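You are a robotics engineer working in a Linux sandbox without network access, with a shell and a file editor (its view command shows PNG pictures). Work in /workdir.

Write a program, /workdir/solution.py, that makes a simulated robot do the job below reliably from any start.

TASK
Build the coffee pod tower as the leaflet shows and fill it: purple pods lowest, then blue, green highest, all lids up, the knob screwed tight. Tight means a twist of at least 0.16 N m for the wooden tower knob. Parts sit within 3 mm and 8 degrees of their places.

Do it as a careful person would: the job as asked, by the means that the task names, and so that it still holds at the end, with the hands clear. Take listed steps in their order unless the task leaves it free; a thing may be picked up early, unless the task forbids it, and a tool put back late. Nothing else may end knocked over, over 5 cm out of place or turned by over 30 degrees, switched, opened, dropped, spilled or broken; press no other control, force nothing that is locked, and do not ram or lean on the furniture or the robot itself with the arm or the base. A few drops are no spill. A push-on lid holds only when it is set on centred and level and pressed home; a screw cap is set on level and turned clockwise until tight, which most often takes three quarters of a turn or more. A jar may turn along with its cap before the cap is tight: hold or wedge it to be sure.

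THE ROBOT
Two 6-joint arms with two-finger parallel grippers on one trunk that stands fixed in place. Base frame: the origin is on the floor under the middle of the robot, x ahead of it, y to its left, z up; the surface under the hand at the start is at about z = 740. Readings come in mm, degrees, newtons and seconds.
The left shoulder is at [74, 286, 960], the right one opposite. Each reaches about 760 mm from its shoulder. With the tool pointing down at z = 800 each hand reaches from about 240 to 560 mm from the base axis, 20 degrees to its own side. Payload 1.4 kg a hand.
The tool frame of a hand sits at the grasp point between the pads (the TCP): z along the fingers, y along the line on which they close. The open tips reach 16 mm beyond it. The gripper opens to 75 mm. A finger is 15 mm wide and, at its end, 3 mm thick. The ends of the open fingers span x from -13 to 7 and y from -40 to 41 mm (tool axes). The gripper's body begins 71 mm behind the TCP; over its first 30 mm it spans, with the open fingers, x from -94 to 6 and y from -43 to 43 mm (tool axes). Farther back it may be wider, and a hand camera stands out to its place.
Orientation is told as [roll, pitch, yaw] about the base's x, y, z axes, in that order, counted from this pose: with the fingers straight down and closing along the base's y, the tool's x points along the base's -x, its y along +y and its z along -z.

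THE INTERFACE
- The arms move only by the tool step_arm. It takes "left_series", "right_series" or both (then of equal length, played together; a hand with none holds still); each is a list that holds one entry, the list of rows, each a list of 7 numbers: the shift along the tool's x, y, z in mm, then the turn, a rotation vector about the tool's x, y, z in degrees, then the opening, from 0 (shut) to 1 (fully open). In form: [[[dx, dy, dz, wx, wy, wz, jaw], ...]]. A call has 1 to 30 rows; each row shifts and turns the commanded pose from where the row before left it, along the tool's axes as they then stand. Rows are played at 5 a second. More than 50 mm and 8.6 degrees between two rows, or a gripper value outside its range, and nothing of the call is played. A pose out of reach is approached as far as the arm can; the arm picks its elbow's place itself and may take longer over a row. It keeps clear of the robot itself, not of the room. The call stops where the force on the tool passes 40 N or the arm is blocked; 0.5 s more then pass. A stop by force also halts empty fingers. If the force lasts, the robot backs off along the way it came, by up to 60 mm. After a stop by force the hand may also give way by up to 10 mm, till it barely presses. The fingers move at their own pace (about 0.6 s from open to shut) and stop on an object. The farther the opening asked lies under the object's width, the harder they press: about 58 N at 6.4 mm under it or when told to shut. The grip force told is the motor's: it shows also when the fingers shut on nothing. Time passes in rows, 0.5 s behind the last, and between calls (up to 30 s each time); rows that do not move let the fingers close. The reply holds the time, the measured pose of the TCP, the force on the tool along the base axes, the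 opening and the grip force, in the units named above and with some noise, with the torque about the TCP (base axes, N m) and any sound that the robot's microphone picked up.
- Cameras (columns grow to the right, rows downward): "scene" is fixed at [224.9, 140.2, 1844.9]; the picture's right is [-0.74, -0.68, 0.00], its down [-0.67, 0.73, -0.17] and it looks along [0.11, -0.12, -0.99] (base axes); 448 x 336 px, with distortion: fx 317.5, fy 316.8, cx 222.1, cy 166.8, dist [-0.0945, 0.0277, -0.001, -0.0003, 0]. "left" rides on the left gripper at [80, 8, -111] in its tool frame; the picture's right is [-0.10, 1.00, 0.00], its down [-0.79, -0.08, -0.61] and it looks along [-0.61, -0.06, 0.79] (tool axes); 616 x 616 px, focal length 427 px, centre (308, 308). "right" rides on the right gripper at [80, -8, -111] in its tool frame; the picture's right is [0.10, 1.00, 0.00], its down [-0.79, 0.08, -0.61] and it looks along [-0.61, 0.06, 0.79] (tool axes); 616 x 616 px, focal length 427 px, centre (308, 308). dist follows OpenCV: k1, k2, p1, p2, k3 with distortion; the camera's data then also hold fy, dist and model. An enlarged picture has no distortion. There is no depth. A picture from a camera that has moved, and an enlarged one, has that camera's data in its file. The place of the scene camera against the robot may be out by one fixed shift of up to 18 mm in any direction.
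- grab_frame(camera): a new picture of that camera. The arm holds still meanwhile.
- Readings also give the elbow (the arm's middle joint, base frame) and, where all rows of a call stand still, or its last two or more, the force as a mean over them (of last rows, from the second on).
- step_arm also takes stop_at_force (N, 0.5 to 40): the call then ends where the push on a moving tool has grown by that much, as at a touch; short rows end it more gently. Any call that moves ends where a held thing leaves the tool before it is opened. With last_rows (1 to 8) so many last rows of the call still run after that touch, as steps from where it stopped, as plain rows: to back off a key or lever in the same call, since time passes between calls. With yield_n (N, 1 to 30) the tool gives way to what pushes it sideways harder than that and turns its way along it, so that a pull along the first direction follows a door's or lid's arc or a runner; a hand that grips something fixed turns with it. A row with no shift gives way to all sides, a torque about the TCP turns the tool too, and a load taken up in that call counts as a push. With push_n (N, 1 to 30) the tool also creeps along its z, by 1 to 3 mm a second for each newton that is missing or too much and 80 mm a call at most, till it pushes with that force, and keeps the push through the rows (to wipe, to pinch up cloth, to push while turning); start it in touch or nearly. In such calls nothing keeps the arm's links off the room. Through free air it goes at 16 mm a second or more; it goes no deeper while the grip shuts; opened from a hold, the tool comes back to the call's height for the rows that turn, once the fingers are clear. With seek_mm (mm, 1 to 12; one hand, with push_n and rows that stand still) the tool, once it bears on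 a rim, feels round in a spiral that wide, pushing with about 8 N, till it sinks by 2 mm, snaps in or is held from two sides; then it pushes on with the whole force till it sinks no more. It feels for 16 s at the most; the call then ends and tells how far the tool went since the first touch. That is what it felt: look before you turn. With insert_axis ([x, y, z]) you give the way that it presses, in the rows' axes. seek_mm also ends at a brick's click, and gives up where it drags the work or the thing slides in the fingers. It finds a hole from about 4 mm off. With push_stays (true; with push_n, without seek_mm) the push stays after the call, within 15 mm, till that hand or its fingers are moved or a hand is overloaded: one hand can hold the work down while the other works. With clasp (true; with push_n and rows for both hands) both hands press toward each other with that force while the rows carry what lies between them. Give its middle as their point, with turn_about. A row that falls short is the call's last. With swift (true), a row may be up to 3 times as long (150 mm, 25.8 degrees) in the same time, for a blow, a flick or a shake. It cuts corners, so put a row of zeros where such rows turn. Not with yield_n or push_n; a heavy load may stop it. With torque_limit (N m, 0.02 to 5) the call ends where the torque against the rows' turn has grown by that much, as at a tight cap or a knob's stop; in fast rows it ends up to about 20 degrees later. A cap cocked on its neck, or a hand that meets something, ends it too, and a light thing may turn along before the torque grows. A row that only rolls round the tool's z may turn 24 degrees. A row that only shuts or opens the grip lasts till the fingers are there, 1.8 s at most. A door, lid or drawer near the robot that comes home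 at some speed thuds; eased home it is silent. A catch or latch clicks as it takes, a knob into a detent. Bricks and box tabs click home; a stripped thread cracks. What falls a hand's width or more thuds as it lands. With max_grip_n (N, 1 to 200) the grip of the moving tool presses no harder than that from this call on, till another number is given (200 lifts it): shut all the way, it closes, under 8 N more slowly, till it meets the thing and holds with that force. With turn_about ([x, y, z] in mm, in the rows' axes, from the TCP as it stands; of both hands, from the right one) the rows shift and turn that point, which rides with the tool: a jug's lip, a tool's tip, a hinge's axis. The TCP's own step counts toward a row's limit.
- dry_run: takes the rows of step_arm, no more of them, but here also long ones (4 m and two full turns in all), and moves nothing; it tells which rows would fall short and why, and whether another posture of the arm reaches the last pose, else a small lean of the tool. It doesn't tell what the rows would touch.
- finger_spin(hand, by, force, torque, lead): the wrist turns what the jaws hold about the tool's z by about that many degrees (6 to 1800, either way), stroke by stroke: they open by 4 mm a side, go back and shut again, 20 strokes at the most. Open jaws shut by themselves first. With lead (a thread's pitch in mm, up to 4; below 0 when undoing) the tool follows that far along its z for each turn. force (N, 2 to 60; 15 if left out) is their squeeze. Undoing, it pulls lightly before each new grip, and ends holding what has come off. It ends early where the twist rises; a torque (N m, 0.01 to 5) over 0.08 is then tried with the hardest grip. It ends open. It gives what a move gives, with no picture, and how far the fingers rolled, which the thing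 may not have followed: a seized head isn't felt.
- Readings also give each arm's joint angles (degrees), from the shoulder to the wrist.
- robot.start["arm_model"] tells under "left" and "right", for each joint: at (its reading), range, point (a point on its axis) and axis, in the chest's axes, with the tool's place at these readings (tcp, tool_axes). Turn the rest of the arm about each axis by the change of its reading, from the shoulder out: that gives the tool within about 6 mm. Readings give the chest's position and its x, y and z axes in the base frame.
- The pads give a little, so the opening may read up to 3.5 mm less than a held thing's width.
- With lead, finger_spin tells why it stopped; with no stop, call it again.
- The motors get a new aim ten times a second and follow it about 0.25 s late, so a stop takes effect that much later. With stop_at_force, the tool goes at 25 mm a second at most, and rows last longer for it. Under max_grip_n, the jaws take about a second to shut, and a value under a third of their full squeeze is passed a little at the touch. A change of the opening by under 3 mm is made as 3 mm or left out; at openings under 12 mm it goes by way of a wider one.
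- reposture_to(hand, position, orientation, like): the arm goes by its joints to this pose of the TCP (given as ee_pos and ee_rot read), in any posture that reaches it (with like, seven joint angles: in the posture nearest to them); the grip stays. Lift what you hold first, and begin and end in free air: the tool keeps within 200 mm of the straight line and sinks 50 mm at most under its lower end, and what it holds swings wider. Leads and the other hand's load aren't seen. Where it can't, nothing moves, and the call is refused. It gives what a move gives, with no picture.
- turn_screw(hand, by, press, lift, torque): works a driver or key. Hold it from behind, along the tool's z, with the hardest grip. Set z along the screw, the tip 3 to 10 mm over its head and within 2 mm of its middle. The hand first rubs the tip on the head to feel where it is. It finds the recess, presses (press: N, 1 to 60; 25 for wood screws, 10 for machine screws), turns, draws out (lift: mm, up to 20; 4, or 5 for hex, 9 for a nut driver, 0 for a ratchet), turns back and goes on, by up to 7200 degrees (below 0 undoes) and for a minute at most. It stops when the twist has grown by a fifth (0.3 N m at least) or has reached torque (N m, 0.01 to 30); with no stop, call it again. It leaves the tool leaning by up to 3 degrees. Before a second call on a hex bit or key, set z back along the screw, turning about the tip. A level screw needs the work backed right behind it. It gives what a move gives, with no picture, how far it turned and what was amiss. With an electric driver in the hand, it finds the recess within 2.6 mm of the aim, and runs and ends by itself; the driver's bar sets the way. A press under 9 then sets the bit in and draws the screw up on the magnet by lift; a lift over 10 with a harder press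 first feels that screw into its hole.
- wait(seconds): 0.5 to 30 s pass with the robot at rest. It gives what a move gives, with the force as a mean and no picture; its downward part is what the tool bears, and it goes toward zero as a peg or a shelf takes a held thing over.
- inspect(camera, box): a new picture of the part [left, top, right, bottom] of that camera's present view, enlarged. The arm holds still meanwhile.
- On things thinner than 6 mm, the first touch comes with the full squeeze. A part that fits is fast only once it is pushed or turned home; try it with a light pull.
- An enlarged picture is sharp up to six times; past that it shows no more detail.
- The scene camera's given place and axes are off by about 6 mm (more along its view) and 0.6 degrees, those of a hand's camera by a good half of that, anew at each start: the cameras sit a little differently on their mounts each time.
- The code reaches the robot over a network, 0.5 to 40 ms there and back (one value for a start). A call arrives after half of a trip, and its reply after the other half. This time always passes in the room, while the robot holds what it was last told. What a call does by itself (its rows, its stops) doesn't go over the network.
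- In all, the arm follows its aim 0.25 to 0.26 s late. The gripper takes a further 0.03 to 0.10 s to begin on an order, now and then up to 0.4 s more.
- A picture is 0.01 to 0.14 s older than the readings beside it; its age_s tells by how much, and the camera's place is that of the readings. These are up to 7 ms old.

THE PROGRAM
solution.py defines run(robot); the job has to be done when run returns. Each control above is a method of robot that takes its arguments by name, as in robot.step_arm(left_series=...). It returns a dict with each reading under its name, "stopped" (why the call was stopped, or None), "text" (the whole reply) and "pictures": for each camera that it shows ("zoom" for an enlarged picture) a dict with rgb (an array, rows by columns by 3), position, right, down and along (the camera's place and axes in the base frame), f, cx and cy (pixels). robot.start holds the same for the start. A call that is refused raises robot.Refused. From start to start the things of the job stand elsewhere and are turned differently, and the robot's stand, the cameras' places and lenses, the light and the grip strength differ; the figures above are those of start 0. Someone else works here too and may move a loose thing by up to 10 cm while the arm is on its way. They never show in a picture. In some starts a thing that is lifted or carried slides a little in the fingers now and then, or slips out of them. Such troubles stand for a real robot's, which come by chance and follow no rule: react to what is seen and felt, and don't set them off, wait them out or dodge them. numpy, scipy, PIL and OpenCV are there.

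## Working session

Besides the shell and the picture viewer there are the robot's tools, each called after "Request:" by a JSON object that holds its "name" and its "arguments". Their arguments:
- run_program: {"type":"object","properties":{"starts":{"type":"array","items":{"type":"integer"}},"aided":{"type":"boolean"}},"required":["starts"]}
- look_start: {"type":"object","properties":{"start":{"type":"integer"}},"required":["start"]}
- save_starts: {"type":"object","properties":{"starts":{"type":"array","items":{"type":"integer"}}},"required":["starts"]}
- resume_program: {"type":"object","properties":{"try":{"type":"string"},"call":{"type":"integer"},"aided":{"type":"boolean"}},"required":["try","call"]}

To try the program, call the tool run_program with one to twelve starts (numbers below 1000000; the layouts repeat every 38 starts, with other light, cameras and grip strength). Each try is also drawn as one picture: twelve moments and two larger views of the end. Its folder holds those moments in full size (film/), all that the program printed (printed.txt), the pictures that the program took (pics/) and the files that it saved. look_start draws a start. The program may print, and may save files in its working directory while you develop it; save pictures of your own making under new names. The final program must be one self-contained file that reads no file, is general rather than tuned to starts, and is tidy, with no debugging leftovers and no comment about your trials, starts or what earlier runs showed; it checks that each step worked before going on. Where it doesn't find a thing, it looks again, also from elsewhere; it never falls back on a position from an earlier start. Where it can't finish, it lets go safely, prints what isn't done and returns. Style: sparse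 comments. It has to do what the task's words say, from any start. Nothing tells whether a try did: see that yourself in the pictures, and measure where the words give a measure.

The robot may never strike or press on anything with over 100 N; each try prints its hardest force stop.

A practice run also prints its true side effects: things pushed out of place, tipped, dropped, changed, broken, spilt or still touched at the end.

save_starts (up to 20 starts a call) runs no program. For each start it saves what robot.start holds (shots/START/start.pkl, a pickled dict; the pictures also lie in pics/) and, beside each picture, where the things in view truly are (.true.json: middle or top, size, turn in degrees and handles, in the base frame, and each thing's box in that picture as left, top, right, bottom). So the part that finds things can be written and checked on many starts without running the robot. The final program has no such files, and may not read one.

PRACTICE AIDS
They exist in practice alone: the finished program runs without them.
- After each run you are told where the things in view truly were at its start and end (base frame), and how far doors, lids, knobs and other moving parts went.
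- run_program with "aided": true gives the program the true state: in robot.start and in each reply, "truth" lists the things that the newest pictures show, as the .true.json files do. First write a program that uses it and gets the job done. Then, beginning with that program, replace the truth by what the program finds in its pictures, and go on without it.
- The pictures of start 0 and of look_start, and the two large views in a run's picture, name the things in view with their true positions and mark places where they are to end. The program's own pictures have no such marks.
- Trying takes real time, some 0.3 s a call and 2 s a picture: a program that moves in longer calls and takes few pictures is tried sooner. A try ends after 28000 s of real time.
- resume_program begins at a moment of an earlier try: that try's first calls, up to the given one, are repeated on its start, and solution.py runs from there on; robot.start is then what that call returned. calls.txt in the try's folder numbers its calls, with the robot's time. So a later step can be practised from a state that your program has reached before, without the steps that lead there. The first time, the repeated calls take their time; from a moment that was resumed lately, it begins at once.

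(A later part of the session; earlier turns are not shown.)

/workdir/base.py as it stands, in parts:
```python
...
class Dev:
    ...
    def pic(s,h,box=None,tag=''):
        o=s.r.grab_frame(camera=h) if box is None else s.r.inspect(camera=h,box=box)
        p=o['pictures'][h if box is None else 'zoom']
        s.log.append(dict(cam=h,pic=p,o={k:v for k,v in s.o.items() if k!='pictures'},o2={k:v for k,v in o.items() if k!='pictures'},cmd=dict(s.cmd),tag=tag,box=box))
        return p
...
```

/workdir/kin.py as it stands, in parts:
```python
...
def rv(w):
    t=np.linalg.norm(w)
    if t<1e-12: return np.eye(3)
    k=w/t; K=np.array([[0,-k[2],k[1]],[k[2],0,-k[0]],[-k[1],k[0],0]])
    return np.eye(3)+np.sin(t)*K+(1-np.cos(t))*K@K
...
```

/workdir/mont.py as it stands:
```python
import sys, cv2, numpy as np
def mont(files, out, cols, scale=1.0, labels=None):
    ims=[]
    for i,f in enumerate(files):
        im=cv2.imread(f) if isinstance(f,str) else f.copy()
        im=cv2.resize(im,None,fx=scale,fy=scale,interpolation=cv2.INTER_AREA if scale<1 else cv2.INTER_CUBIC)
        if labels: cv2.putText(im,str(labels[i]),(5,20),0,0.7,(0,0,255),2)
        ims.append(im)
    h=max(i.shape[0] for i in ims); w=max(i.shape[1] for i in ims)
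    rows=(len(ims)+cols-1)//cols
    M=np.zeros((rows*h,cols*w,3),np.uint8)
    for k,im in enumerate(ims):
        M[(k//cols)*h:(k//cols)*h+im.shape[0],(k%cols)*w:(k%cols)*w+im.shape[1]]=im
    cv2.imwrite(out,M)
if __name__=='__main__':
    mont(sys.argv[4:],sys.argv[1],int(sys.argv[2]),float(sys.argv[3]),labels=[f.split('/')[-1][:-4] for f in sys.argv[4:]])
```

Request:
{"name": "run_program", "arguments": {"starts": [0,7], "aided": true}}

```text
start 0: the program ran to its end; ended at 241 s after 219 calls; force stops 0; side effects: none; picture: runs/006_start0/film.png
truly, at the start (base frame, mm): pod tower foot middle [554.0, 43.0, 851.0], turned -107.0 degrees; black tier middle [561.0, 408.0, 755.0], turned -90.0 degrees; purple pod middle [350.0, -12.0, 762.0], turned -76.0 degrees; purple pod middle [436.0, -188.0, 766.0], turned -20.0 degrees; purple pod middle [436.0, -346.0, 766.0], turned 50.0 degrees; purple pod middle [615.0, -291.0, 766.0], turned 49.0 degrees; chrome sleeve middle [593.0, -137.0, 764.0], turned -90.0 degrees; black tier middle [561.0, 236.0, 755.0], turned -90.0 degrees; blue pod middle [357.0, -267.0, 766.0], turned -65.0 degrees; blue pod middle [366.0, 75.0, 762.0], turned 19.0 degrees; blue pod middle [515.0, -188.0, 766.0], turned 75.0 degrees; blue pod middle [515.0, -346.0, 766.0], turned 145.0 degrees; chrome sleeve middle [426.0, -418.0, 760.0], turned -28.0 degrees; black tier middle [389.0, 236.0, 755.0], turned -90.0 degrees; green pod middle [357.0, -188.0, 766.0], turned -40.0 degrees; green pod middle [332.0, -349.0, 766.0], turned -147.0 degrees
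truly, at the end (base frame, mm): pod tower foot middle [554.0, 43.0, 851.0], turned -107.0 degrees; black tier middle [561.0, 408.0, 755.0], turned -90.0 degrees; purple pod middle [350.0, -12.0, 762.0], turned -76.0 degrees; purple pod middle [436.0, -188.0, 766.0], turned -20.0 degrees; purple pod middle [436.0, -346.0, 766.0], turned 50.0 degrees; purple pod middle [615.0, -291.0, 766.0], turned 49.0 degrees; chrome sleeve middle [593.0, -137.0, 764.0], turned -90.0 degrees; black tier middle [561.0, 236.0, 755.0], turned -90.0 degrees; blue pod middle [357.0, -267.0, 766.0], turned -65.0 degrees; blue pod middle [366.0, 75.0, 762.0], turned 19.0 degrees; blue pod middle [515.0, -188.0, 766.0], turned 75.0 degrees; blue pod middle [515.0, -346.0, 766.0], turned 145.0 degrees; chrome sleeve middle [426.0, -418.0, 760.0], turned -28.0 degrees; black tier middle [389.0, 236.0, 755.0], turned -90.0 degrees; green pod middle [357.0, -188.0, 766.0], turned -40.0 degrees; green pod middle [332.0, -349.0, 766.0], turned -147.0 degrees
 0.6] q [-13.0, 27.0, 0.0, 88.3, 60.3, 79.8, 92.1] None
right go [ 473.38265531 -327.1833696   924.58805722]  err [-1.2  0.2 -1.4] [-0.5  0.6 -0.1] F [6.2, -1.0, 0.1] q [-14.8, 25.0, 0.0, 90.3, 57.6, 77.5, 88.4] None
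right go [ 474.32540435 -320.80043618  917.43448491] [   4.5   10.8 -104. ] err [-1.  -0.3  2.4] [-0.3 -0.4 -0.1] F [-3.9, 2.0, -1.6] q [-13.1, 26.3, 0.0, 88.5, 59.9, 79.5, 91.8] None
right go [ 534.79276492 -330.19590344  850.84801461] [  6.4 -22.3  20.5] err [-0.7 -2.1  3.5] [-0.4  0.1 -0.5] F [-4.8, 0.4, 0.2] q [-6.9, 42.0, 0.0, 75.8, 45.0, 74.8, -25.9] None
right go [ 375.68362615 -218.82780798  904.87682728] [ 12.3 -20.8 -33.1] err [ 4.  -0.1 -0.4] [ 0.  -0.   0.3] F [1.7, -0.6, -2.2] q [11.8, 1.2, 0.0, 122.0, 33.3, 95.2, 41.3] None
right go [ 421.66897385 -236.22414843  976.18618738] [-7.9 -7.7 43. ] err [-1.  -0.4  1.8] [ 0.  -0.2 -0.2] F [-4.4, -1.9, -2.0] q [14.7, 19.2, 0.0, 82.2, 67.9, 93.4, -27.9] None
right go [ 400.00919789 -139.23953315  942.41040867] [-8.1 -6.6 56. ] err [-0.8  0.8  1.8] [ 0.  -0.1  0.1] F [0.3, 0.2, 1.8] q [30.4, 22.8, 0.0, 85.0, 62.7, 94.6, -25.6] None
right go [ 370.24434191 -344.87674252  869.9474247 ] [ -3.9 -19.3  16.4] err [ 0.1 -1.6  1.7] [-0.5  0.3 -0.1] F [-1.4, 1.1, -0.1] q [-7.3, 5.7, 0.0, 123.8, 31.4, 86.5, -22.4] None
right go [ 423.45248689 -305.68878347  859.40927419] [14.7 -4.7 88.2] err [-0.3  0.7  0.5] [ 0.  -0.5 -0.4] F [-3.4, 0.1, 0.1] q [3.4, 37.8, 0.0, 82.7, 73.3, 84.0, -85.8] None
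right go [ 443.88281526 -125.74106068  875.22858138] [15.3 10.   9.9] err [ 0.1 -1.7 -0. ] [-0.5 -0.5  0.1] F [4.9, 0.5, 1.4] q [17.3, 56.4, 0.0, 48.8, 82.5, 74.2, 7.5] None
right go [ 549.80245512 -214.61415312  899.16440264] [  7.4   5.4 -72.9] err [-0.7  1.3 -0.9] [0.  0.1 0.2] F [7.0, 0.3, 0.7] q [2.8, 51.9, 0.0, 49.8, 72.5, 82.9, 76.2] None
right go [ 543.09046145 -204.18074145  887.71430374]  err [ 0.  -1.5  4. ] [-0.1 -0.7 -0.1] F [5.6, -0.3, -0.3] q [4.7, 52.7, 0.0, 49.1, 74.7, 86.1, 80.2] None
right go [ 549.80245512 -214.61415312  899.16440264] [  7.4   5.4 -72.9] err [-2.7  0.1 -4.6] [-0.6  0.7 -0.2] F [-3.1, 0.0, -0.3] q [2.8, 51.8, 0.0, 50.6, 72.4, 83.5, 76.5] None
right go [ 552.63212249 -224.35298467  905.71882402]  err [-1.5 -0.3 -2.2] [-0.5  0.4  0.1] F [-0.4, 0.1, -0.5] q [0.9, 49.9, 0.0, 52.8, 69.5, 81.1, 72.5] None
right go [ 549.80245512 -214.61415312  899.16440264] [  7.4   5.4 -72.9] err [-0.  -0.6  3.3] [-0.2 -0.7  0.1] F [-7.6, -1.0, -1.0] q [2.6, 51.0, 0.0, 50.5, 72.0, 83.1, 76.1] None

start 7: the program ran to its end; ended at 233 s after 219 calls; force stops 0; side effects: none; picture: runs/006_start7/film.png
truly, at the start (base frame, mm): pod tower foot middle [419.0, 146.0, 851.0], turned -92.0 degrees; black tier middle [461.0, 508.0, 755.0], turned -90.0 degrees; purple pod middle [263.0, 17.0, 766.0], turned 34.0 degrees; purple pod middle [340.0, -79.0, 766.0], turned -19.0 degrees; purple pod middle [341.0, -237.0, 766.0], turned 51.0 degrees; purple pod middle [420.0, -158.0, 766.0], turned 121.0 degrees; chrome sleeve middle [496.0, -27.0, 764.0], turned -89.0 degrees; black tier middle [461.0, 336.0, 755.0], turned -90.0 degrees; blue pod middle [262.0, -159.0, 766.0], turned -64.0 degrees; blue pod middle [339.0, 0.0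, 766.0], turned 6.0 degrees; blue pod middle [419.0, -79.0, 766.0], turned 76.0 degrees; blue pod middle [253.0, -324.0, 762.0], turned 9.0 degrees; chrome sleeve middle [497.0, -117.0, 764.0], turned -89.0 degrees; black tier middle [289.0, 336.0, 755.0], turned -90.0 degrees; green pod middle [261.0, -80.0, 766.0], turned -39.0 degrees; green pod middle [262.0, -238.0, 766.0], turned 31.0 degrees
truly, at the end (base frame, mm): pod tower foot middle [419.0, 146.0, 851.0], turned -92.0 degrees; black tier middle [461.0, 508.0, 755.0], turned -90.0 degrees; purple pod middle [263.0, 17.0, 766.0], turned 34.0 degrees; purple pod middle [340.0, -79.0, 766.0], turned -19.0 degrees; purple pod middle [341.0, -237.0, 766.0], turned 51.0 degrees; purple pod middle [420.0, -158.0, 766.0], turned 121.0 degrees; chrome sleeve middle [496.0, -27.0, 764.0], turned -89.0 degrees; black tier middle [461.0, 336.0, 755.0], turned -90.0 degrees; blue pod middle [262.0, -159.0, 766.0], turned -64.0 degrees; blue pod middle [339.0, 0.0, 766.0], turned 6.0 degrees; blue pod middle [419.0, -79.0, 766.0], turned 76.0 degrees; blue pod middle [253.0, -324.0, 762.0], turned 9.0 degrees; chrome sleeve middle [497.0, -117.0, 764.0], turned -89.0 degrees; black tier middle [289.0, 336.0, 755.0], turned -90.0 degrees; green pod middle [261.0, -80.0, 766.0], turned -39.0 degrees; green pod middle [262.0, -238.0, 766.0], turned 31.0 degrees
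-0.1] F [4.7, 1.8, 0.2] q [17.5, 42.4, 0.0, 75.5, 75.2, 81.1, -72.2] None
right go [ 430.35373369 -205.01685043  859.60229787]  err [-2.6 -0.5 -1. ] [-0.7  0.8 -0.1] F [-2.4, 0.1, -0.7] q [15.7, 40.8, 0.0, 77.2, 73.0, 78.5, -75.8] None
right go [ 423.45248689 -202.68878347  859.40927419] [14.7 -4.7 88.2] err [ 0.2 -0.1  2.3] [ 0.  -0.2 -0.2] F [-3.2, -1.2, 0.3] q [17.2, 41.8, 0.0, 75.4, 75.0, 80.9, -72.5] None
right go [ 381.94596207 -122.29637903  872.79620692] [ 16.7 -22.8  94.1] err [-1.  -1.2 -1.5] [-0.6  0.8 -0.1] F [2.4, 0.8, 0.3] q [23.3, 36.0, 0.0, 82.9, 71.5, 63.8, -76.2] None
right go [ 375.20769209 -201.53998839  926.99108602] [-6.8  1.8 -9.7] err [-1.2  1.9 -0.1] [0.1 0.1 0.4] F [-4.2, -1.3, -2.3] q [17.0, 26.6, 0.0, 84.4, 73.7, 95.2, 26.4] None
right go [322.23920399 -80.21263538 884.74122958] [ -9.3 -13.3 119. ] err [ 0.1 -2.3 -0.8] [-0.7  0.2 -0.5] F [-1.4, -1.5, -0.9] q [41.7, 10.5, 0.0, 114.9, 43.0, 79.8, -74.6] None
right go [ 385.35561605 -235.87595385  889.3976839 ] [ 11.3 -16.1  -2.7] err [-0.7  2.   0. ] [-0.1 -0.1  0.7] F [-4.2, -0.5, -1.1] q [6.1, 9.8, 0.0, 115.2, 37.5, 81.2, 7.9] None
right go [400.9173017  -36.78768815 875.71174469] [18.6  8.4 -8.7] err [ 0.4 -2.6 -0.1] [-0.3 -0.4 -0.1] F [-6.9, -2.8, -1.4] q [26.5, 41.1, 0.0, 76.3, 58.0, 70.5, 37.5] None
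right go [ 293.5140577  -145.0518198   950.43048367] [-12.8  18.  -94.3] err [ 0.6  1.3 -0.8] [-0.1 -0.2  0.5] F [4.2, -0.7, 0.9] q [13.3, 3.5, 0.0, 113.8, 70.1, 69.5, 103.6] None
right go [ 292.94704331 -198.44551629  918.96167723] [ 16.7 -16.6 -13.9] err [-1.3 -0.7  0.5] [-0.3  0.2  0. ] F [-3.2, 0.2, -0.8] q [14.4, -14.8, 0.0, 132.7, 40.1, 83.1, 27.2] None
right go [374.30181827 -96.92168738 877.63565687] [17.3 -8.9 15.2] err [ 2.3 -2.2  1.3] [-0.1 -0.3 -0.5] F [3.6, 1.5, 0.3] q [24.6, 24.2, 0.0, 99.4, 44.4, 74.7, 10.0] None
right go [368.83271987 -94.11455828 873.32349331]  err [ 0.4 -0.7  1.7] [ 0.  -0.4  0.4] F [-2.0, -1.4, -0.6] q [26.6, 25.8, 0.0, 97.5, 47.4, 77.9, 13.6] None
right go [374.30181827 -96.92168738 877.63565687] [17.3 -8.9 15.2] err [-0.8  0.1 -2.2] [-0.8  0.5  0.1] F [1.2, 0.7, 0.7] q [25.2, 25.0, 0.0, 98.9, 45.1, 74.9, 10.0] None
right go [ 381.06952692 -101.42325567  881.86189124]  err [ 0.3  0.  -1.4] [-0.7  0.4 -0.2] F [2.3, 0.1, -0.4] q [23.4, 23.6, 0.0, 100.1, 42.8, 72.5, 6.2] None
right go [374.30181827 -96.92168738 877.63565687] [17.3 -8.9 15.2] err [ 0.4 -0.3  1.3] [ 0.4 -0.3  0. ] F [-1.3, -0.8, 1.1] q [24.7, 24.1, 0.0, 99.8, 44.1, 74.2, 9.8] None
```

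```bash
ls /workdir/runs
```

```text
002_start1
004_start0
005_start0
006_start0
006_start7
```

```bash
cd /workdir; python3 - <<'E'
import pickle,numpy as np
from mont import mont
for s in (0,7):
    D=pickle.load(open(f'runs/006_start{s}/log.pkl','rb'))
    T={}
    for l in D['log']:
        for t in l['o2']['truth']:
            T[(t['name'],tuple(t['centre']))]=t
    for k,t in T.items(): print(k,t['size'],t['yaw'])
    print(D['log'][0]['o2']['truth'][:3])
    if s==7: mont([l['pic']['rgb'][:,:,::-1] for l in D['log'][0:100:4]][:24],'view/a.png',6,0.5)
E
```

```text
('pod tower foot', (554.0, 43.0, 851.0)) [148.0, 148.0, 222.0] -107.0
('black tier', (561.0, 408.0, 755.0)) [148.0, 148.0, 22.0] -90.0
('purple pod', (436.0, -188.0, 766.0)) [51.0, 51.0, 45.0] -20.0
('purple pod', (436.0, -346.0, 766.0)) [51.0, 51.0, 45.0] 50.0
('purple pod', (615.0, -291.0, 766.0)) [51.0, 51.0, 45.0] 49.0
('chrome sleeve', (593.0, -137.0, 764.0)) [20.0, 20.0, 40.0] -90.0
('black tier', (561.0, 236.0, 755.0)) [148.0, 148.0, 22.0] -90.0
('blue pod', (357.0, -267.0, 766.0)) [51.0, 51.0, 45.0] -65.0
('blue pod', (366.0, 75.0, 762.0)) [51.0, 51.0, 45.0] 19.0
('blue pod', (515.0, -188.0, 766.0)) [51.0, 51.0, 45.0] 75.0
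('blue pod', (515.0, -346.0, 766.0)) [51.0, 51.0, 45.0] 145.0
('chrome sleeve', (426.0, -418.0, 760.0)) [20.0, 20.0, 40.0] -28.0
('black tier', (389.0, 236.0, 755.0)) [148.0, 148.0, 22.0] -90.0
('green pod', (357.0, -188.0, 766.0)) [51.0, 51.0, 45.0] -40.0
('green pod', (332.0, -349.0, 766.0)) [51.0, 51.0, 45.0] -147.0
('green pod', (436.0, -267.0, 766.0)) [51.0, 51.0, 45.0] 100.0
('purple pod', (350.0, -12.0, 762.0)) [51.0, 51.0, 45.0] -76.0
('green pod', (458.0, -107.0, 766.0)) [51.0, 51.0, 45.0] 30.0
[{'name': 'pod tower foot', 'centre': [554.0, 43.0, 851.0], 'size': [148.0, 148.0, 222.0], 'yaw': -107.0, 'tilt': 0, 'foot_top_z': [740.0, 962.0]}, {'name': 'black tier', 'centre': [561.0, 408.0, 755.0], 'size': [148.0, 148.0, 22.0], 'yaw': -90.0, 'tilt': 0, 'foot_top_z': [744.0, 766.0]}, {'name': 'purple pod', 'centre': [436.0, -188.0, 766.0], 'size': [51.0, 51.0, 45.0], 'yaw': -20.0, 'tilt': 0, 'foot_top_z': [744.0, 789.0]}]
('pod tower foot', (419.0, 146.0, 851.0)) [148.0, 148.0, 222.0] -92.0
('black tier', (461.0, 508.0, 755.0)) [148.0, 148.0, 22.0] -90.0
('purple pod', (263.0, 17.0, 766.0)) [51.0, 51.0, 45.0] 34.0
('purple pod', (340.0, -79.0, 766.0)) [51.0, 51.0, 45.0] -19.0
('purple pod', (341.0, -237.0, 766.0)) [51.0, 51.0, 45.0] 51.0
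('purple pod', (420.0, -158.0, 766.0)) [51.0, 51.0, 45.0] 121.0
('chrome sleeve', (496.0, -27.0, 764.0)) [20.0, 20.0, 40.0] -89.0
('black tier', (461.0, 336.0, 755.0)) [148.0, 148.0, 22.0] -90.0
('blue pod', (262.0, -159.0, 766.0)) [51.0, 51.0, 45.0] -64.0
('blue pod', (339.0, 0.0, 766.0)) [51.0, 51.0, 45.0] 6.0
('blue pod', (419.0, -79.0, 766.0)) [51.0, 51.0, 45.0] 76.0
('blue pod', (253.0, -324.0, 762.0)) [51.0, 51.0, 45.0] 9.0
('chrome sleeve', (497.0, -117.0, 764.0)) [20.0, 20.0, 40.0] -89.0
('black tier', (289.0, 336.0, 755.0)) [148.0, 148.0, 22.0] -90.0
('green pod', (261.0, -80.0, 766.0)) [51.0, 51.0, 45.0] -39.0
('green pod', (262.0, -238.0, 766.0)) [51.0, 51.0, 45.0] 31.0
[{'name': 'pod tower foot', 'centre': [419.0, 146.0, 851.0], 'size': [148.0, 148.0, 222.0], 'yaw': -92.0, 'tilt': 0, 'foot_top_z': [740.0, 962.0]}, {'name': 'black tier', 'centre': [461.0, 508.0, 755.0], 'size': [148.0, 148.0, 22.0], 'yaw': -90.0, 'tilt': 0, 'foot_top_z': [744.0, 766.0]}, {'name': 'purple pod', 'centre': [263.0, 17.0, 766.0], 'size': [51.0, 51.0, 45.0], 'yaw': 34.0, 'tilt': 0, 'foot_top_z': [744.0, 789.0]}]
```

View /workdir/view/a.png

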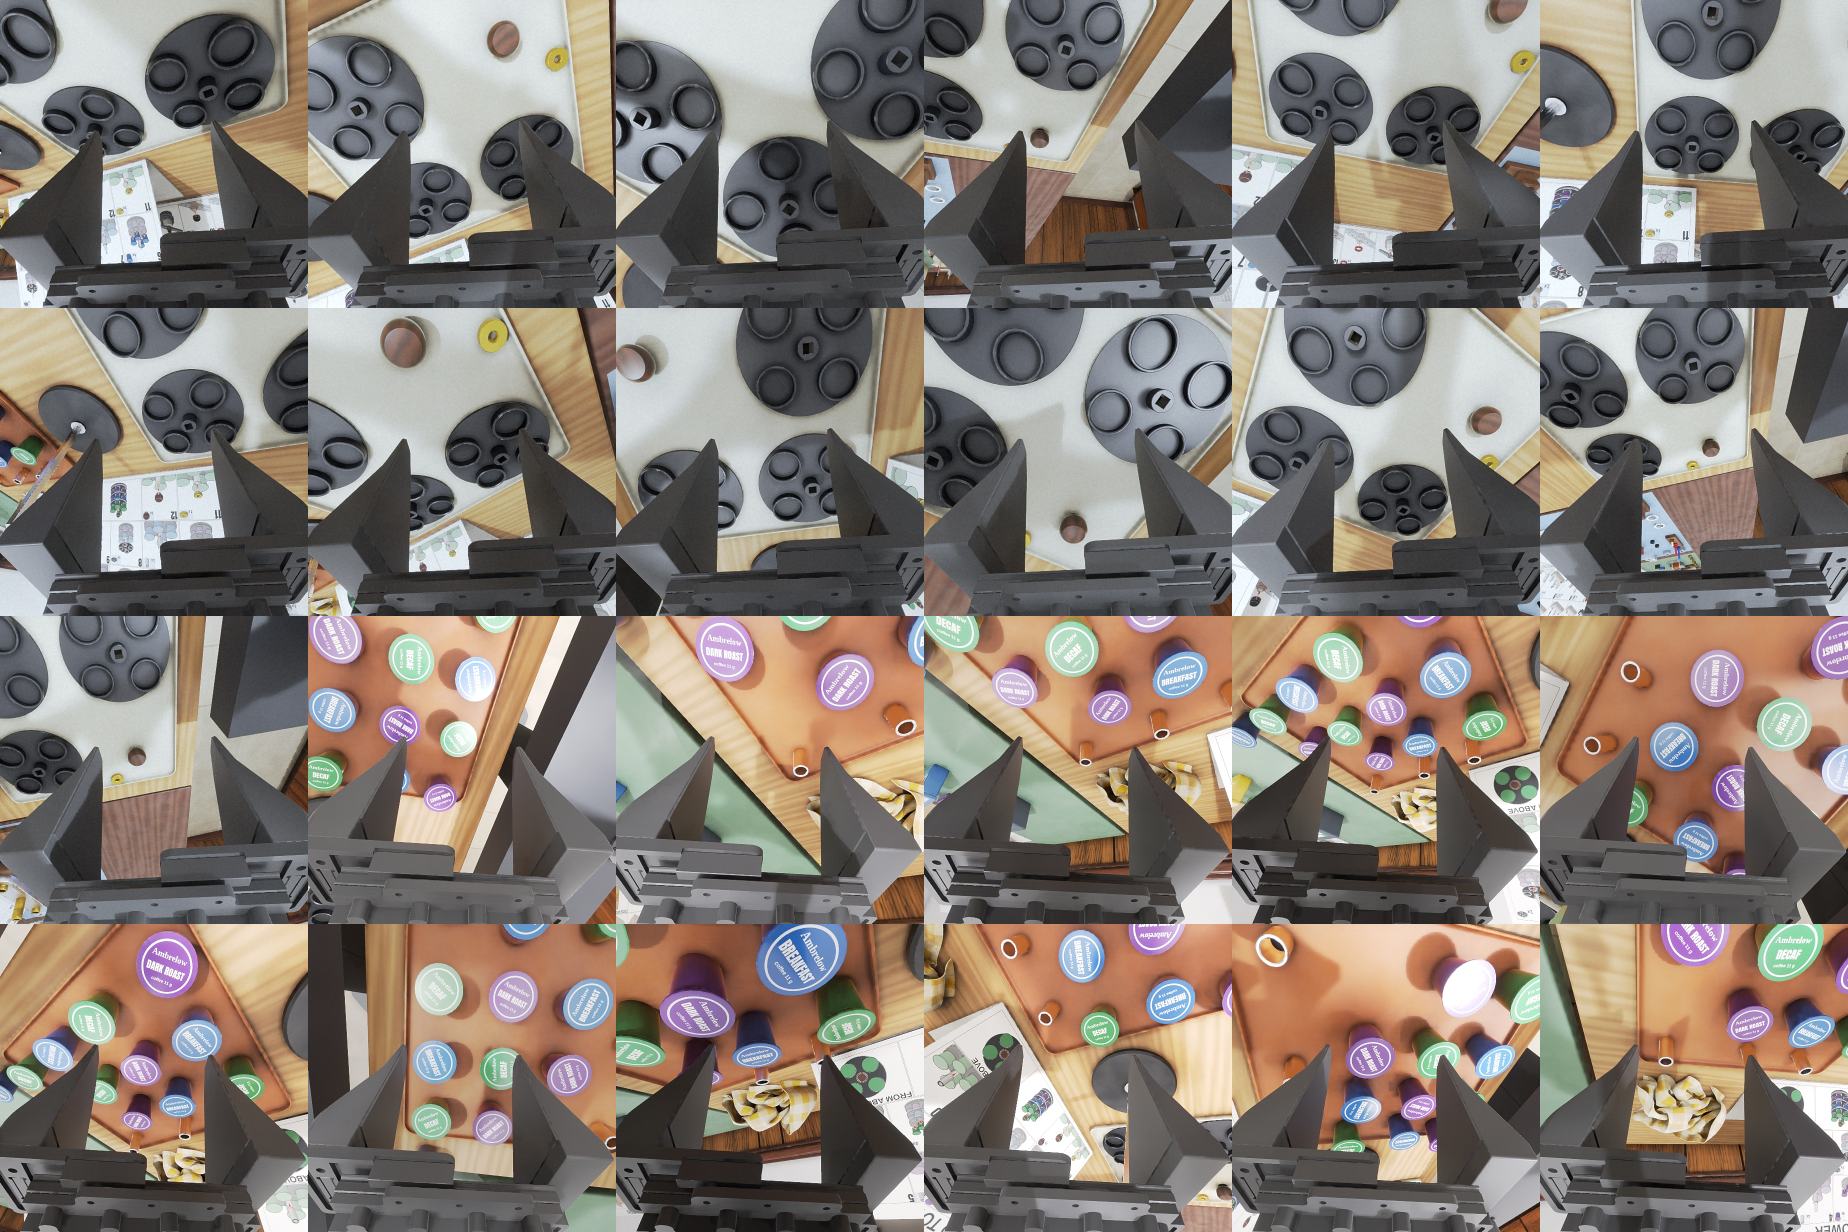

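```bash
cd /workdir; cat > vis.py <<'E'
import numpy as np, cv2
from scipy.ndimage import map_coordinates
from kin import *
class Cam:
    def __init__(s,pic):
        s.rgb=pic['rgb']; s.f=pic['f']; s.c=np.array([pic['cx'],pic['cy']])-0.5
        s.p=np.array(pic['position'],float); u,_,v=np.linalg.svd(np.array([pic['right'],pic['down'],pic['along']]).T); s.R=u@v
        s.img=cv2.GaussianBlur(s.rgb.astype(np.float32),(0,0),0.7); s.mask=np.ones(s.rgb.shape[:2],np.uint8)
    def proj(s,P):
        Q=(P-s.p)@s.R; return Q[...,:2]/np.maximum(Q[...,2:],1)*s.f+s.c
    def ray(s,uv):
        uv=np.asarray(uv,float); d=np.concatenate([(uv-s.c)/s.f,np.ones(uv.shape[:-1]+(1,))],-1); return d@s.R.T
    def hit(s,uv,z):
        d=s.ray(uv); return s.p+d*((z-s.p[2])/d[...,2:])
    def samp(s,uv,img=None):
        uv=uv.astype(np.float32); return cv2.remap(s.img if img is None else img,uv[...,0],uv[...,1],cv2.INTER_LINEAR,borderMode=cv2.BORDER_CONSTANT)
    def rect(s,z,x0,x1,y0,y1,res=1.):
        X,Y=np.meshgrid(np.arange(x0,x1,res),np.arange(y0,y1,res)); uv=s.proj(np.stack([X,Y,X*0+z],-1))
        return s.samp(uv),s.samp(uv,s.mask.astype(np.float32))>0.99
def gmask(h):
    m=np.ones((616,616),np.uint8)
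    P=np.array([[0,445],[60,375],[130,315],[180,250],[205,250],[216,290],[216,440],[405,440],[402,232],[428,232],[480,295],[560,345],[616,415],[616,616],[0,616]])
    cv2.fillPoly(m,[P],0); m[:3]=0;m[:,:3]=0;m[:,-3:]=0
    return m if h=='left' else m[:,::-1].copy()
def circ(c,r,n=72):
    a=np.arange(n)*2*np.pi/n; N=np.stack([np.cos(a),np.sin(a),0*a],1); return np.asarray(c)+r*N,N
def search(cam,P,N,rng,kind='edge',thr=3):
    uv=cam.proj(P); T=cam.proj(P+np.cross([0,0,.1],N))-uv; n=np.stack([T[:,1],-T[:,0]],1); n/=np.linalg.norm(n,axis=1)[:,None]+1e-9
    n*=np.sign(((cam.proj(P+0.1*N)-uv)*n).sum(1))[:,None]
    t=np.arange(-rng-2,rng+2.01,0.5); S=uv[:,None]+t[None,:,None]*n[:,None]
    I=cam.samp(S); ok=cam.samp(S,cam.mask.astype(np.float32)).min(1)>0.99
    G=I.mean(2)
    if kind=='ridge': W=I.min(2); g=2*W[:,4:-4]-W[:,:-8]-W[:,8:]
    elif kind=='up': g=G[:,5:-3]-G[:,3:-5]
    elif kind=='down': g=G[:,3:-5]-G[:,5:-3]
    else: g=np.linalg.norm(I[:,5:-3]-I[:,3:-5],axis=2)/1.7
    t=t[4:-4]; k=g.argmax(1); i=np.arange(len(P)); ok&=(k>0)&(k<len(t)-1)&(g[i,k]>thr); k=np.clip(k,1,len(t)-2)
    a,b,c=g[i,k-1],g[i,k],g[i,k+1]; d=t[k]+0.25*(a-c)/np.minimum(a-2*b+c,-1e-6)
    return uv+d[:,None]*n,n,ok,b
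E
cat > an1.py <<'E'
import pickle,sys,numpy as np
np.set_printoptions(precision=2,suppress=True,linewidth=200)
from vis import *
from base import *
from mont import mont
from scipy.optimize import least_squares
def model(t):
    c=np.array(t['centre']); n=t['name']; out=[]
    if 'tier' in n:
        out.append((c+[0,0,-11+3],74,'up','disc'))
    elif 'foot' in n: out.append((np.r_[c[:2],750],74,'up','foot'))
    elif 'pod' in n: out.append((np.r_[c[:2],t['foot_top_z'][1]],22,'ridge','ring'))
    return out
def coarse(cam,T):
    best=None
    acc=0
    for t in T:
        for c,r,kind,_ in model(t):
            w=r+75
            I,m=cam.rect(c[2],c[0]-w,c[0]+w+1,c[1]-w,c[1]+w+1,2. if 0 else 1.)
            if kind=='ridge':
                W=I.min(2); F=np.clip(cv2.GaussianBlur(W,(0,0),1)-cv2.GaussianBlur(W,(0,0),3),0,8)*cv2.erode(m.astype(np.uint8),np.ones((9,9)))
                hue=cv2.cvtColor(cv2.GaussianBlur(I,(0,0),6)/255,cv2.COLOR_RGB2HSV)[...,0]; h0={'pu':275,'bl':210,'gr':140}[t['name'][:2]]
                g=np.abs(hue-h0)<30
            else:
                W=cv2.GaussianBlur(I.mean(2),(0,0),1.5); F=np.clip(np.hypot(*np.gradient(W)),0,20)/2.5*cv2.erode(m.astype(np.uint8),np.ones((9,9))); g=np.ones_like(m)
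            k=np.zeros((2*r+1,2*r+1),np.float32); cv2.circle(k,(r,r),r,1,1); k/=k.sum()
            S=cv2.matchTemplate(F.astype(np.float32),k,cv2.TM_CCORR)*g[r:-r,r:-r]
            S=cv2.dilate(np.maximum(S-1,0),np.ones((11,11))); acc=acc+cv2.GaussianBlur(S,(0,0),4)
    j,i=np.unravel_index(acc.argmax(),acc.shape); return np.array([i-75,j-75,0.])
def fit(cam,T):
    sh=coarse(cam,T); g=cam.hit([308,200],760); a=g-cam.p; b=g+sh-cam.p
    w=np.cross(b/np.linalg.norm(b),a/np.linalg.norm(a)); cam.R=rv(w)@cam.R
    for rng in (14,10,7,4,3,2):
        obs=[]
        for t in T:
            for c,r,kind,nm in model(t):
                P,N=circ(c,r,120 if r>50 else 48)
                if nm=='disc': P[(N@(cam.p-c))>74,2]-=3
                if nm=='foot': P[(N@(cam.p-c))>74,2]-=10
                uv,n,ok,s=search(cam,P,N,rng,kind,10); ok&=((P-cam.p)@cam.R[:,2]>30)&(np.linalg.norm(P-cam.p,axis=1)<480)
                if ok.sum()>8: obs.append((P[ok],uv[ok],n[ok]))
        if not obs: return None
        P,uv,n=[np.concatenate(x) for x in zip(*obs)]; p0,R0_=cam.p.copy(),cam.R.copy()
        def res(x):
            cam.p=p0+x[:3]; cam.R=rv(x[3:]/300)@R0_; return np.r_[((cam.proj(P)-uv)*n).sum(1),x*0.05]
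        r=least_squares(res,np.zeros(6),loss='cauchy',f_scale=rng/5); res(r.x)
    return np.mean(np.abs(r.fun[:-6])<0.6),len(P)
if __name__=='__main__':
  for s in (0,7):
    D=pickle.load(open(f'runs/006_start{s}/log.pkl','rb'))
    T=list({(t['name'],tuple(t['centre'])):t for l in D['log'] for t in l['o2']['truth']}.values())
    out=[]
    for i,l in enumerate(D['log']):
        cam=Cam(l['pic']); cam.mask=gmask(l['cam']); p0,Ra=cam.p.copy(),cam.R.copy()
        q=fit(cam,T); out.append((cam.p,cam.R,q))
        if i%3==0: print(s,i,l['cam'],np.round(q,2),cam.p-p0,Rot.from_matrix(cam.R@Ra.T).as_rotvec(degrees=True),l['tag'])
    pickle.dump(out,open(f'fit{s}.pkl','wb'))
E
time python3 an1.py
```

```text
0 0 left [  0.87 231.  ] [3.88 1.64 3.4 ] [ 4.27  0.42 -4.66] 
0 3 left [  0.76 226.  ] [ 13.8  -12.55   6.18] [ 3.37 -0.76 -5.96] 
0 6 left [  0.81 164.  ] [ 4.35 -4.1   7.03] [ 5.57 -0.42 -4.04] 
0 9 left [ 0.93 54.  ] [0.95 2.19 0.99] [ 3.59  0.53 -5.3 ] rep
0 12 left [  0.78 236.  ] [-3.67  5.38 -1.6 ] [ 3.27  0.35 -5.72] 
0 15 left [  0.76 122.  ] [22.1   4.68 16.07] [ 2.8   3.99 -5.95] 
0 18 left [  0.88 164.  ] [ -7.77 -16.9  -12.26] [ 3.99  0.58 -4.55] rep
0 21 left [  0.8 239. ] [-1.6   0.7   2.27] [ 4.2   0.6  -5.05] 
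0 24 left [  0.9 190. ] [  7.39 -13.03   9.17] [ 4.07  0.94 -5.15] 
0 27 left [ 0.51 89.  ] [ 27.56  56.25 -10.7 ] [-5.72  5.42 -5.32] 
0 30 left [  0.84 172.  ] [12.26 -5.83  6.66] [ 3.54  0.76 -5.75] 
0 33 left [ 0.94 66.  ] [ 4.05 -6.62 -6.32] [1.19 4.09 0.35] 
0 36 left [  0.79 222.  ] [-4.45  0.06 -3.37] [ 4.65  1.18 -5.03] 
0 39 left [  0.79 311.  ] [ 7.88 -7.65  7.76] [ 3.85  0.21 -5.72] 
0 42 left [  0.87 233.  ] [-11.89  -4.88  -7.3 ] [ 3.18 -0.12 -6.19] 
0 45 left [ 0.94 82.  ] [ -7.01 -25.32 -10.59] [ 4.04  1.23 -2.68] 
0 48 left [  0.86 181.  ] [ 7.85 -0.77  5.17] [ 2.61  1.25 -6.36] rep
0 51 right [  0.57 115.  ] [-18.57  13.84   6.01] [-3.39 -4.31 -1.56] 
0 54 right [  0.52 139.  ] [-4.69 12.51 -1.77] [-2.96 -0.82 -2.65] 
0 57 right [  0.57 133.  ] [ 4.83 -5.72  5.38] [ 2.03 -0.26 -2.29] rep
0 60 right [  0.54 139.  ] [19.96 11.47  5.44] [-1.98  4.67 -2.78] 
0 63 right [  0.51 202.  ] [-1.5  15.24  6.59] [-0.62  0.73 -3.25] 
0 66 right [  0.54 149.  ] [5.25 1.51 7.74] [ 1.48  0.31 -2.59] 
0 69 right [  0.53 127.  ] [-0.47  6.36  9.84] [-2.65  0.74 -2.4 ] 
0 72 right [  0.54 185.  ] [-13.64 -22.45   6.9 ] [ 3.07 -2.28 -3.63] 
0 75 right [  0.46 222.  ] [-4.4  11.78  2.15] [-1.02 -0.44 -3.18] 
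0 78 right [ 0.66 79.  ] [-4.15 13.74  2.85] [-2.08 -0.88 -3.32] rep
0 81 right [  0.65 131.  ] [21.3  -0.16  3.35] [-0.61  2.9  -2.07] 
0 84 right [  0.5 257. ] [ 3.91 -2.93  6.81] [ 1.07 -0.36 -2.63] 
0 87 right [  0.55 161.  ] [ 8.63 20.39  1.2 ] [-4.18  0.5  -2.65] rep
0 90 right [  0.48 219.  ] [ 2.36 12.1   7.78] [ 0.09  0.71 -3.13] 
0 93 right [  0.6 213. ] [-2.68  5.36  3.87] [ 1.08  0.11 -2.64] 
0 96 right [  0.57 108.  ] [-3.4  13.98 -8.29] [-3.69 -1.25 -0.51] 
7 0 left [  0.8 247. ] [-1.05 -6.88 -3.9 ] [-0.48  0.72  1.59] 
7 3 left [  0.83 219.  ] [ 2.32  4.55 -5.26] [-1.06  0.    1.46] 
7 6 left [  0.91 134.  ] [ 2.35  4.72 -6.14] [0.72 0.07 1.24] 
7 9 left [  0.92 122.  ] [-4.77  0.15 -5.27] [-0.03 -0.89  1.6 ] rep
7 12 left [  0.9 155. ] [ 4.74  7.56 -3.33] [ 0.22 -0.98  1.58] 
7 15 left [  0.84 229.  ] [-5.79 -1.06 -5.88] [-0.33  0.39  1.57] 
7 18 left [  0.85 146.  ] [ 0.86  3.71 -3.69] [-0.63 -0.44  1.4 ] rep
7 21 left [  0.95 169.  ] [-3.67 -7.2  -6.72] [-0.1  -0.27  1.79] 
7 24 left [  0.74 260.  ] [-0.4  -2.28 -4.25] [-0.12  0.36  1.4 ] 
7 27 left [  0.84 173.  ] [-0.22 -8.05 -5.57] [-0.08  0.14  1.44] 
7 30 left [  0.87 211.  ] [ 2.93  5.7  -4.81] [ 0.4  -0.34  1.31] 
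7 33 left [  0.83 244.  ] [-3.84 -6.2  -4.59] [0.17 0.33 1.46] 
7 36 left [  0.85 168.  ] [ 1.19  3.71 -5.71] [-0.37  0.53  1.24] 
7 39 left [  0.85 220.  ] [ 1.44  5.48 -2.25] [-0.82 -0.37  1.33] rep
7 42 left [ 0.91 92.  ] [-0.34  4.61 -0.77] [-1.02 -0.38 -0.02] 
7 45 left [  0.91 256.  ] [-0.54  5.42 -5.72] [-1.1   0.03  1.31] 
7 48 left [  0.92 157.  ] [ 7.03  4.63 -5.2 ] [0.29 0.05 1.53] rep
7 51 right [  0.58 177.  ] [-5.05  6.11  7.12] [-6.98 -4.6   3.4 ] 
7 54 right [  0.47 104.  ] [-16.53 -17.81 -16.3 ] [-0.19 -6.32  2.42] 
7 57 right [ 0.7 61. ] [-25.87  -0.29   1.53] [-2.21 -2.51  1.11] rep
7 60 right [ 0.59 79.  ] [-17.07  19.92  -3.74] [-6.92 -1.29  0.43] 
7 63 right [  0.62 104.  ] [ -2.94  23.68 -13.87] [-6.33  1.15  5.95] 
7 66 right [ 0.5 54. ] [ -5.14 -16.45   0.23] [19.22 14.69  2.67] 
7 69 right [  0.53 162.  ] [-11.45   4.74  -7.58] [-6.19 -2.76  6.12] 
7 72 right [  0.48 244.  ] [ -7.96   0.18 -13.99] [-4.59 -1.61  6.02] 
7 75 right [  0.56 167.  ] [ 9.9   0.72 15.1 ] [-5.86 -2.49  5.25] 
7 78 right [  0.52 190.  ] [-28.39  20.3  -15.92] [-6.45 -5.13  5.6 ] rep
7 81 right [  0.55 200.  ] [ 1.79 10.29 17.27] [-5.58 -3.98  5.77] 
7 84 right [  0.49 153.  ] [-13.96  16.79  12.23] [-8.28 -5.7   6.02] 
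7 87 right [  0.56 167.  ] [3.08 7.04 2.91] [-1.94 -2.3   5.12] rep
7 90 right [ 0.46 72.  ] [-43.34  15.84 -31.19] [ -6.93 -10.49   3.26] 
7 93 right [ 0.61 44.  ] [ 3.02 -1.3   2.91] [-2.7  -1.15  2.61] 
7 96 right [ 0.54 89.  ] [-15.25   0.89 -11.74] [-4.54 -6.23  1.2 ] 
real	1m13.620s
user	1m11.535s
sys	0m2.025s
```

```bash
cd /workdir; cat > an2.py <<'E'
from an1 import *
s=0
D=pickle.load(open(f'runs/006_start{s}/log.pkl','rb')); F=pickle.load(open(f'fit{s}.pkl','rb'))
T=list({(t['name'],tuple(t['centre'])):t for l in D['log'] for t in l['o2']['truth']}.values())
ims=[]
for i in (84,93):
    l=D['log'][i]; cam=Cam(l['pic']); cam.p,cam.R,_=F[i]
    im=cv2.resize(cam.rgb[:400,:,::-1],None,fx=1.5,fy=1.5,interpolation=cv2.INTER_CUBIC)
    for t in T:
        for c,r,k,_ in model(t):
            for uv in cam.proj(circ(c,r,24)[0]): cv2.circle(im,tuple(np.int32(np.clip((uv+.5)*1.5-.5,-1e4,1e4)*16)),16,(0,0,255),-1,cv2.LINE_AA,4)
    ims.append(im)
mont(ims,'view/a.png',2)
E
python3 an2.py
```

```text
(no output)
```

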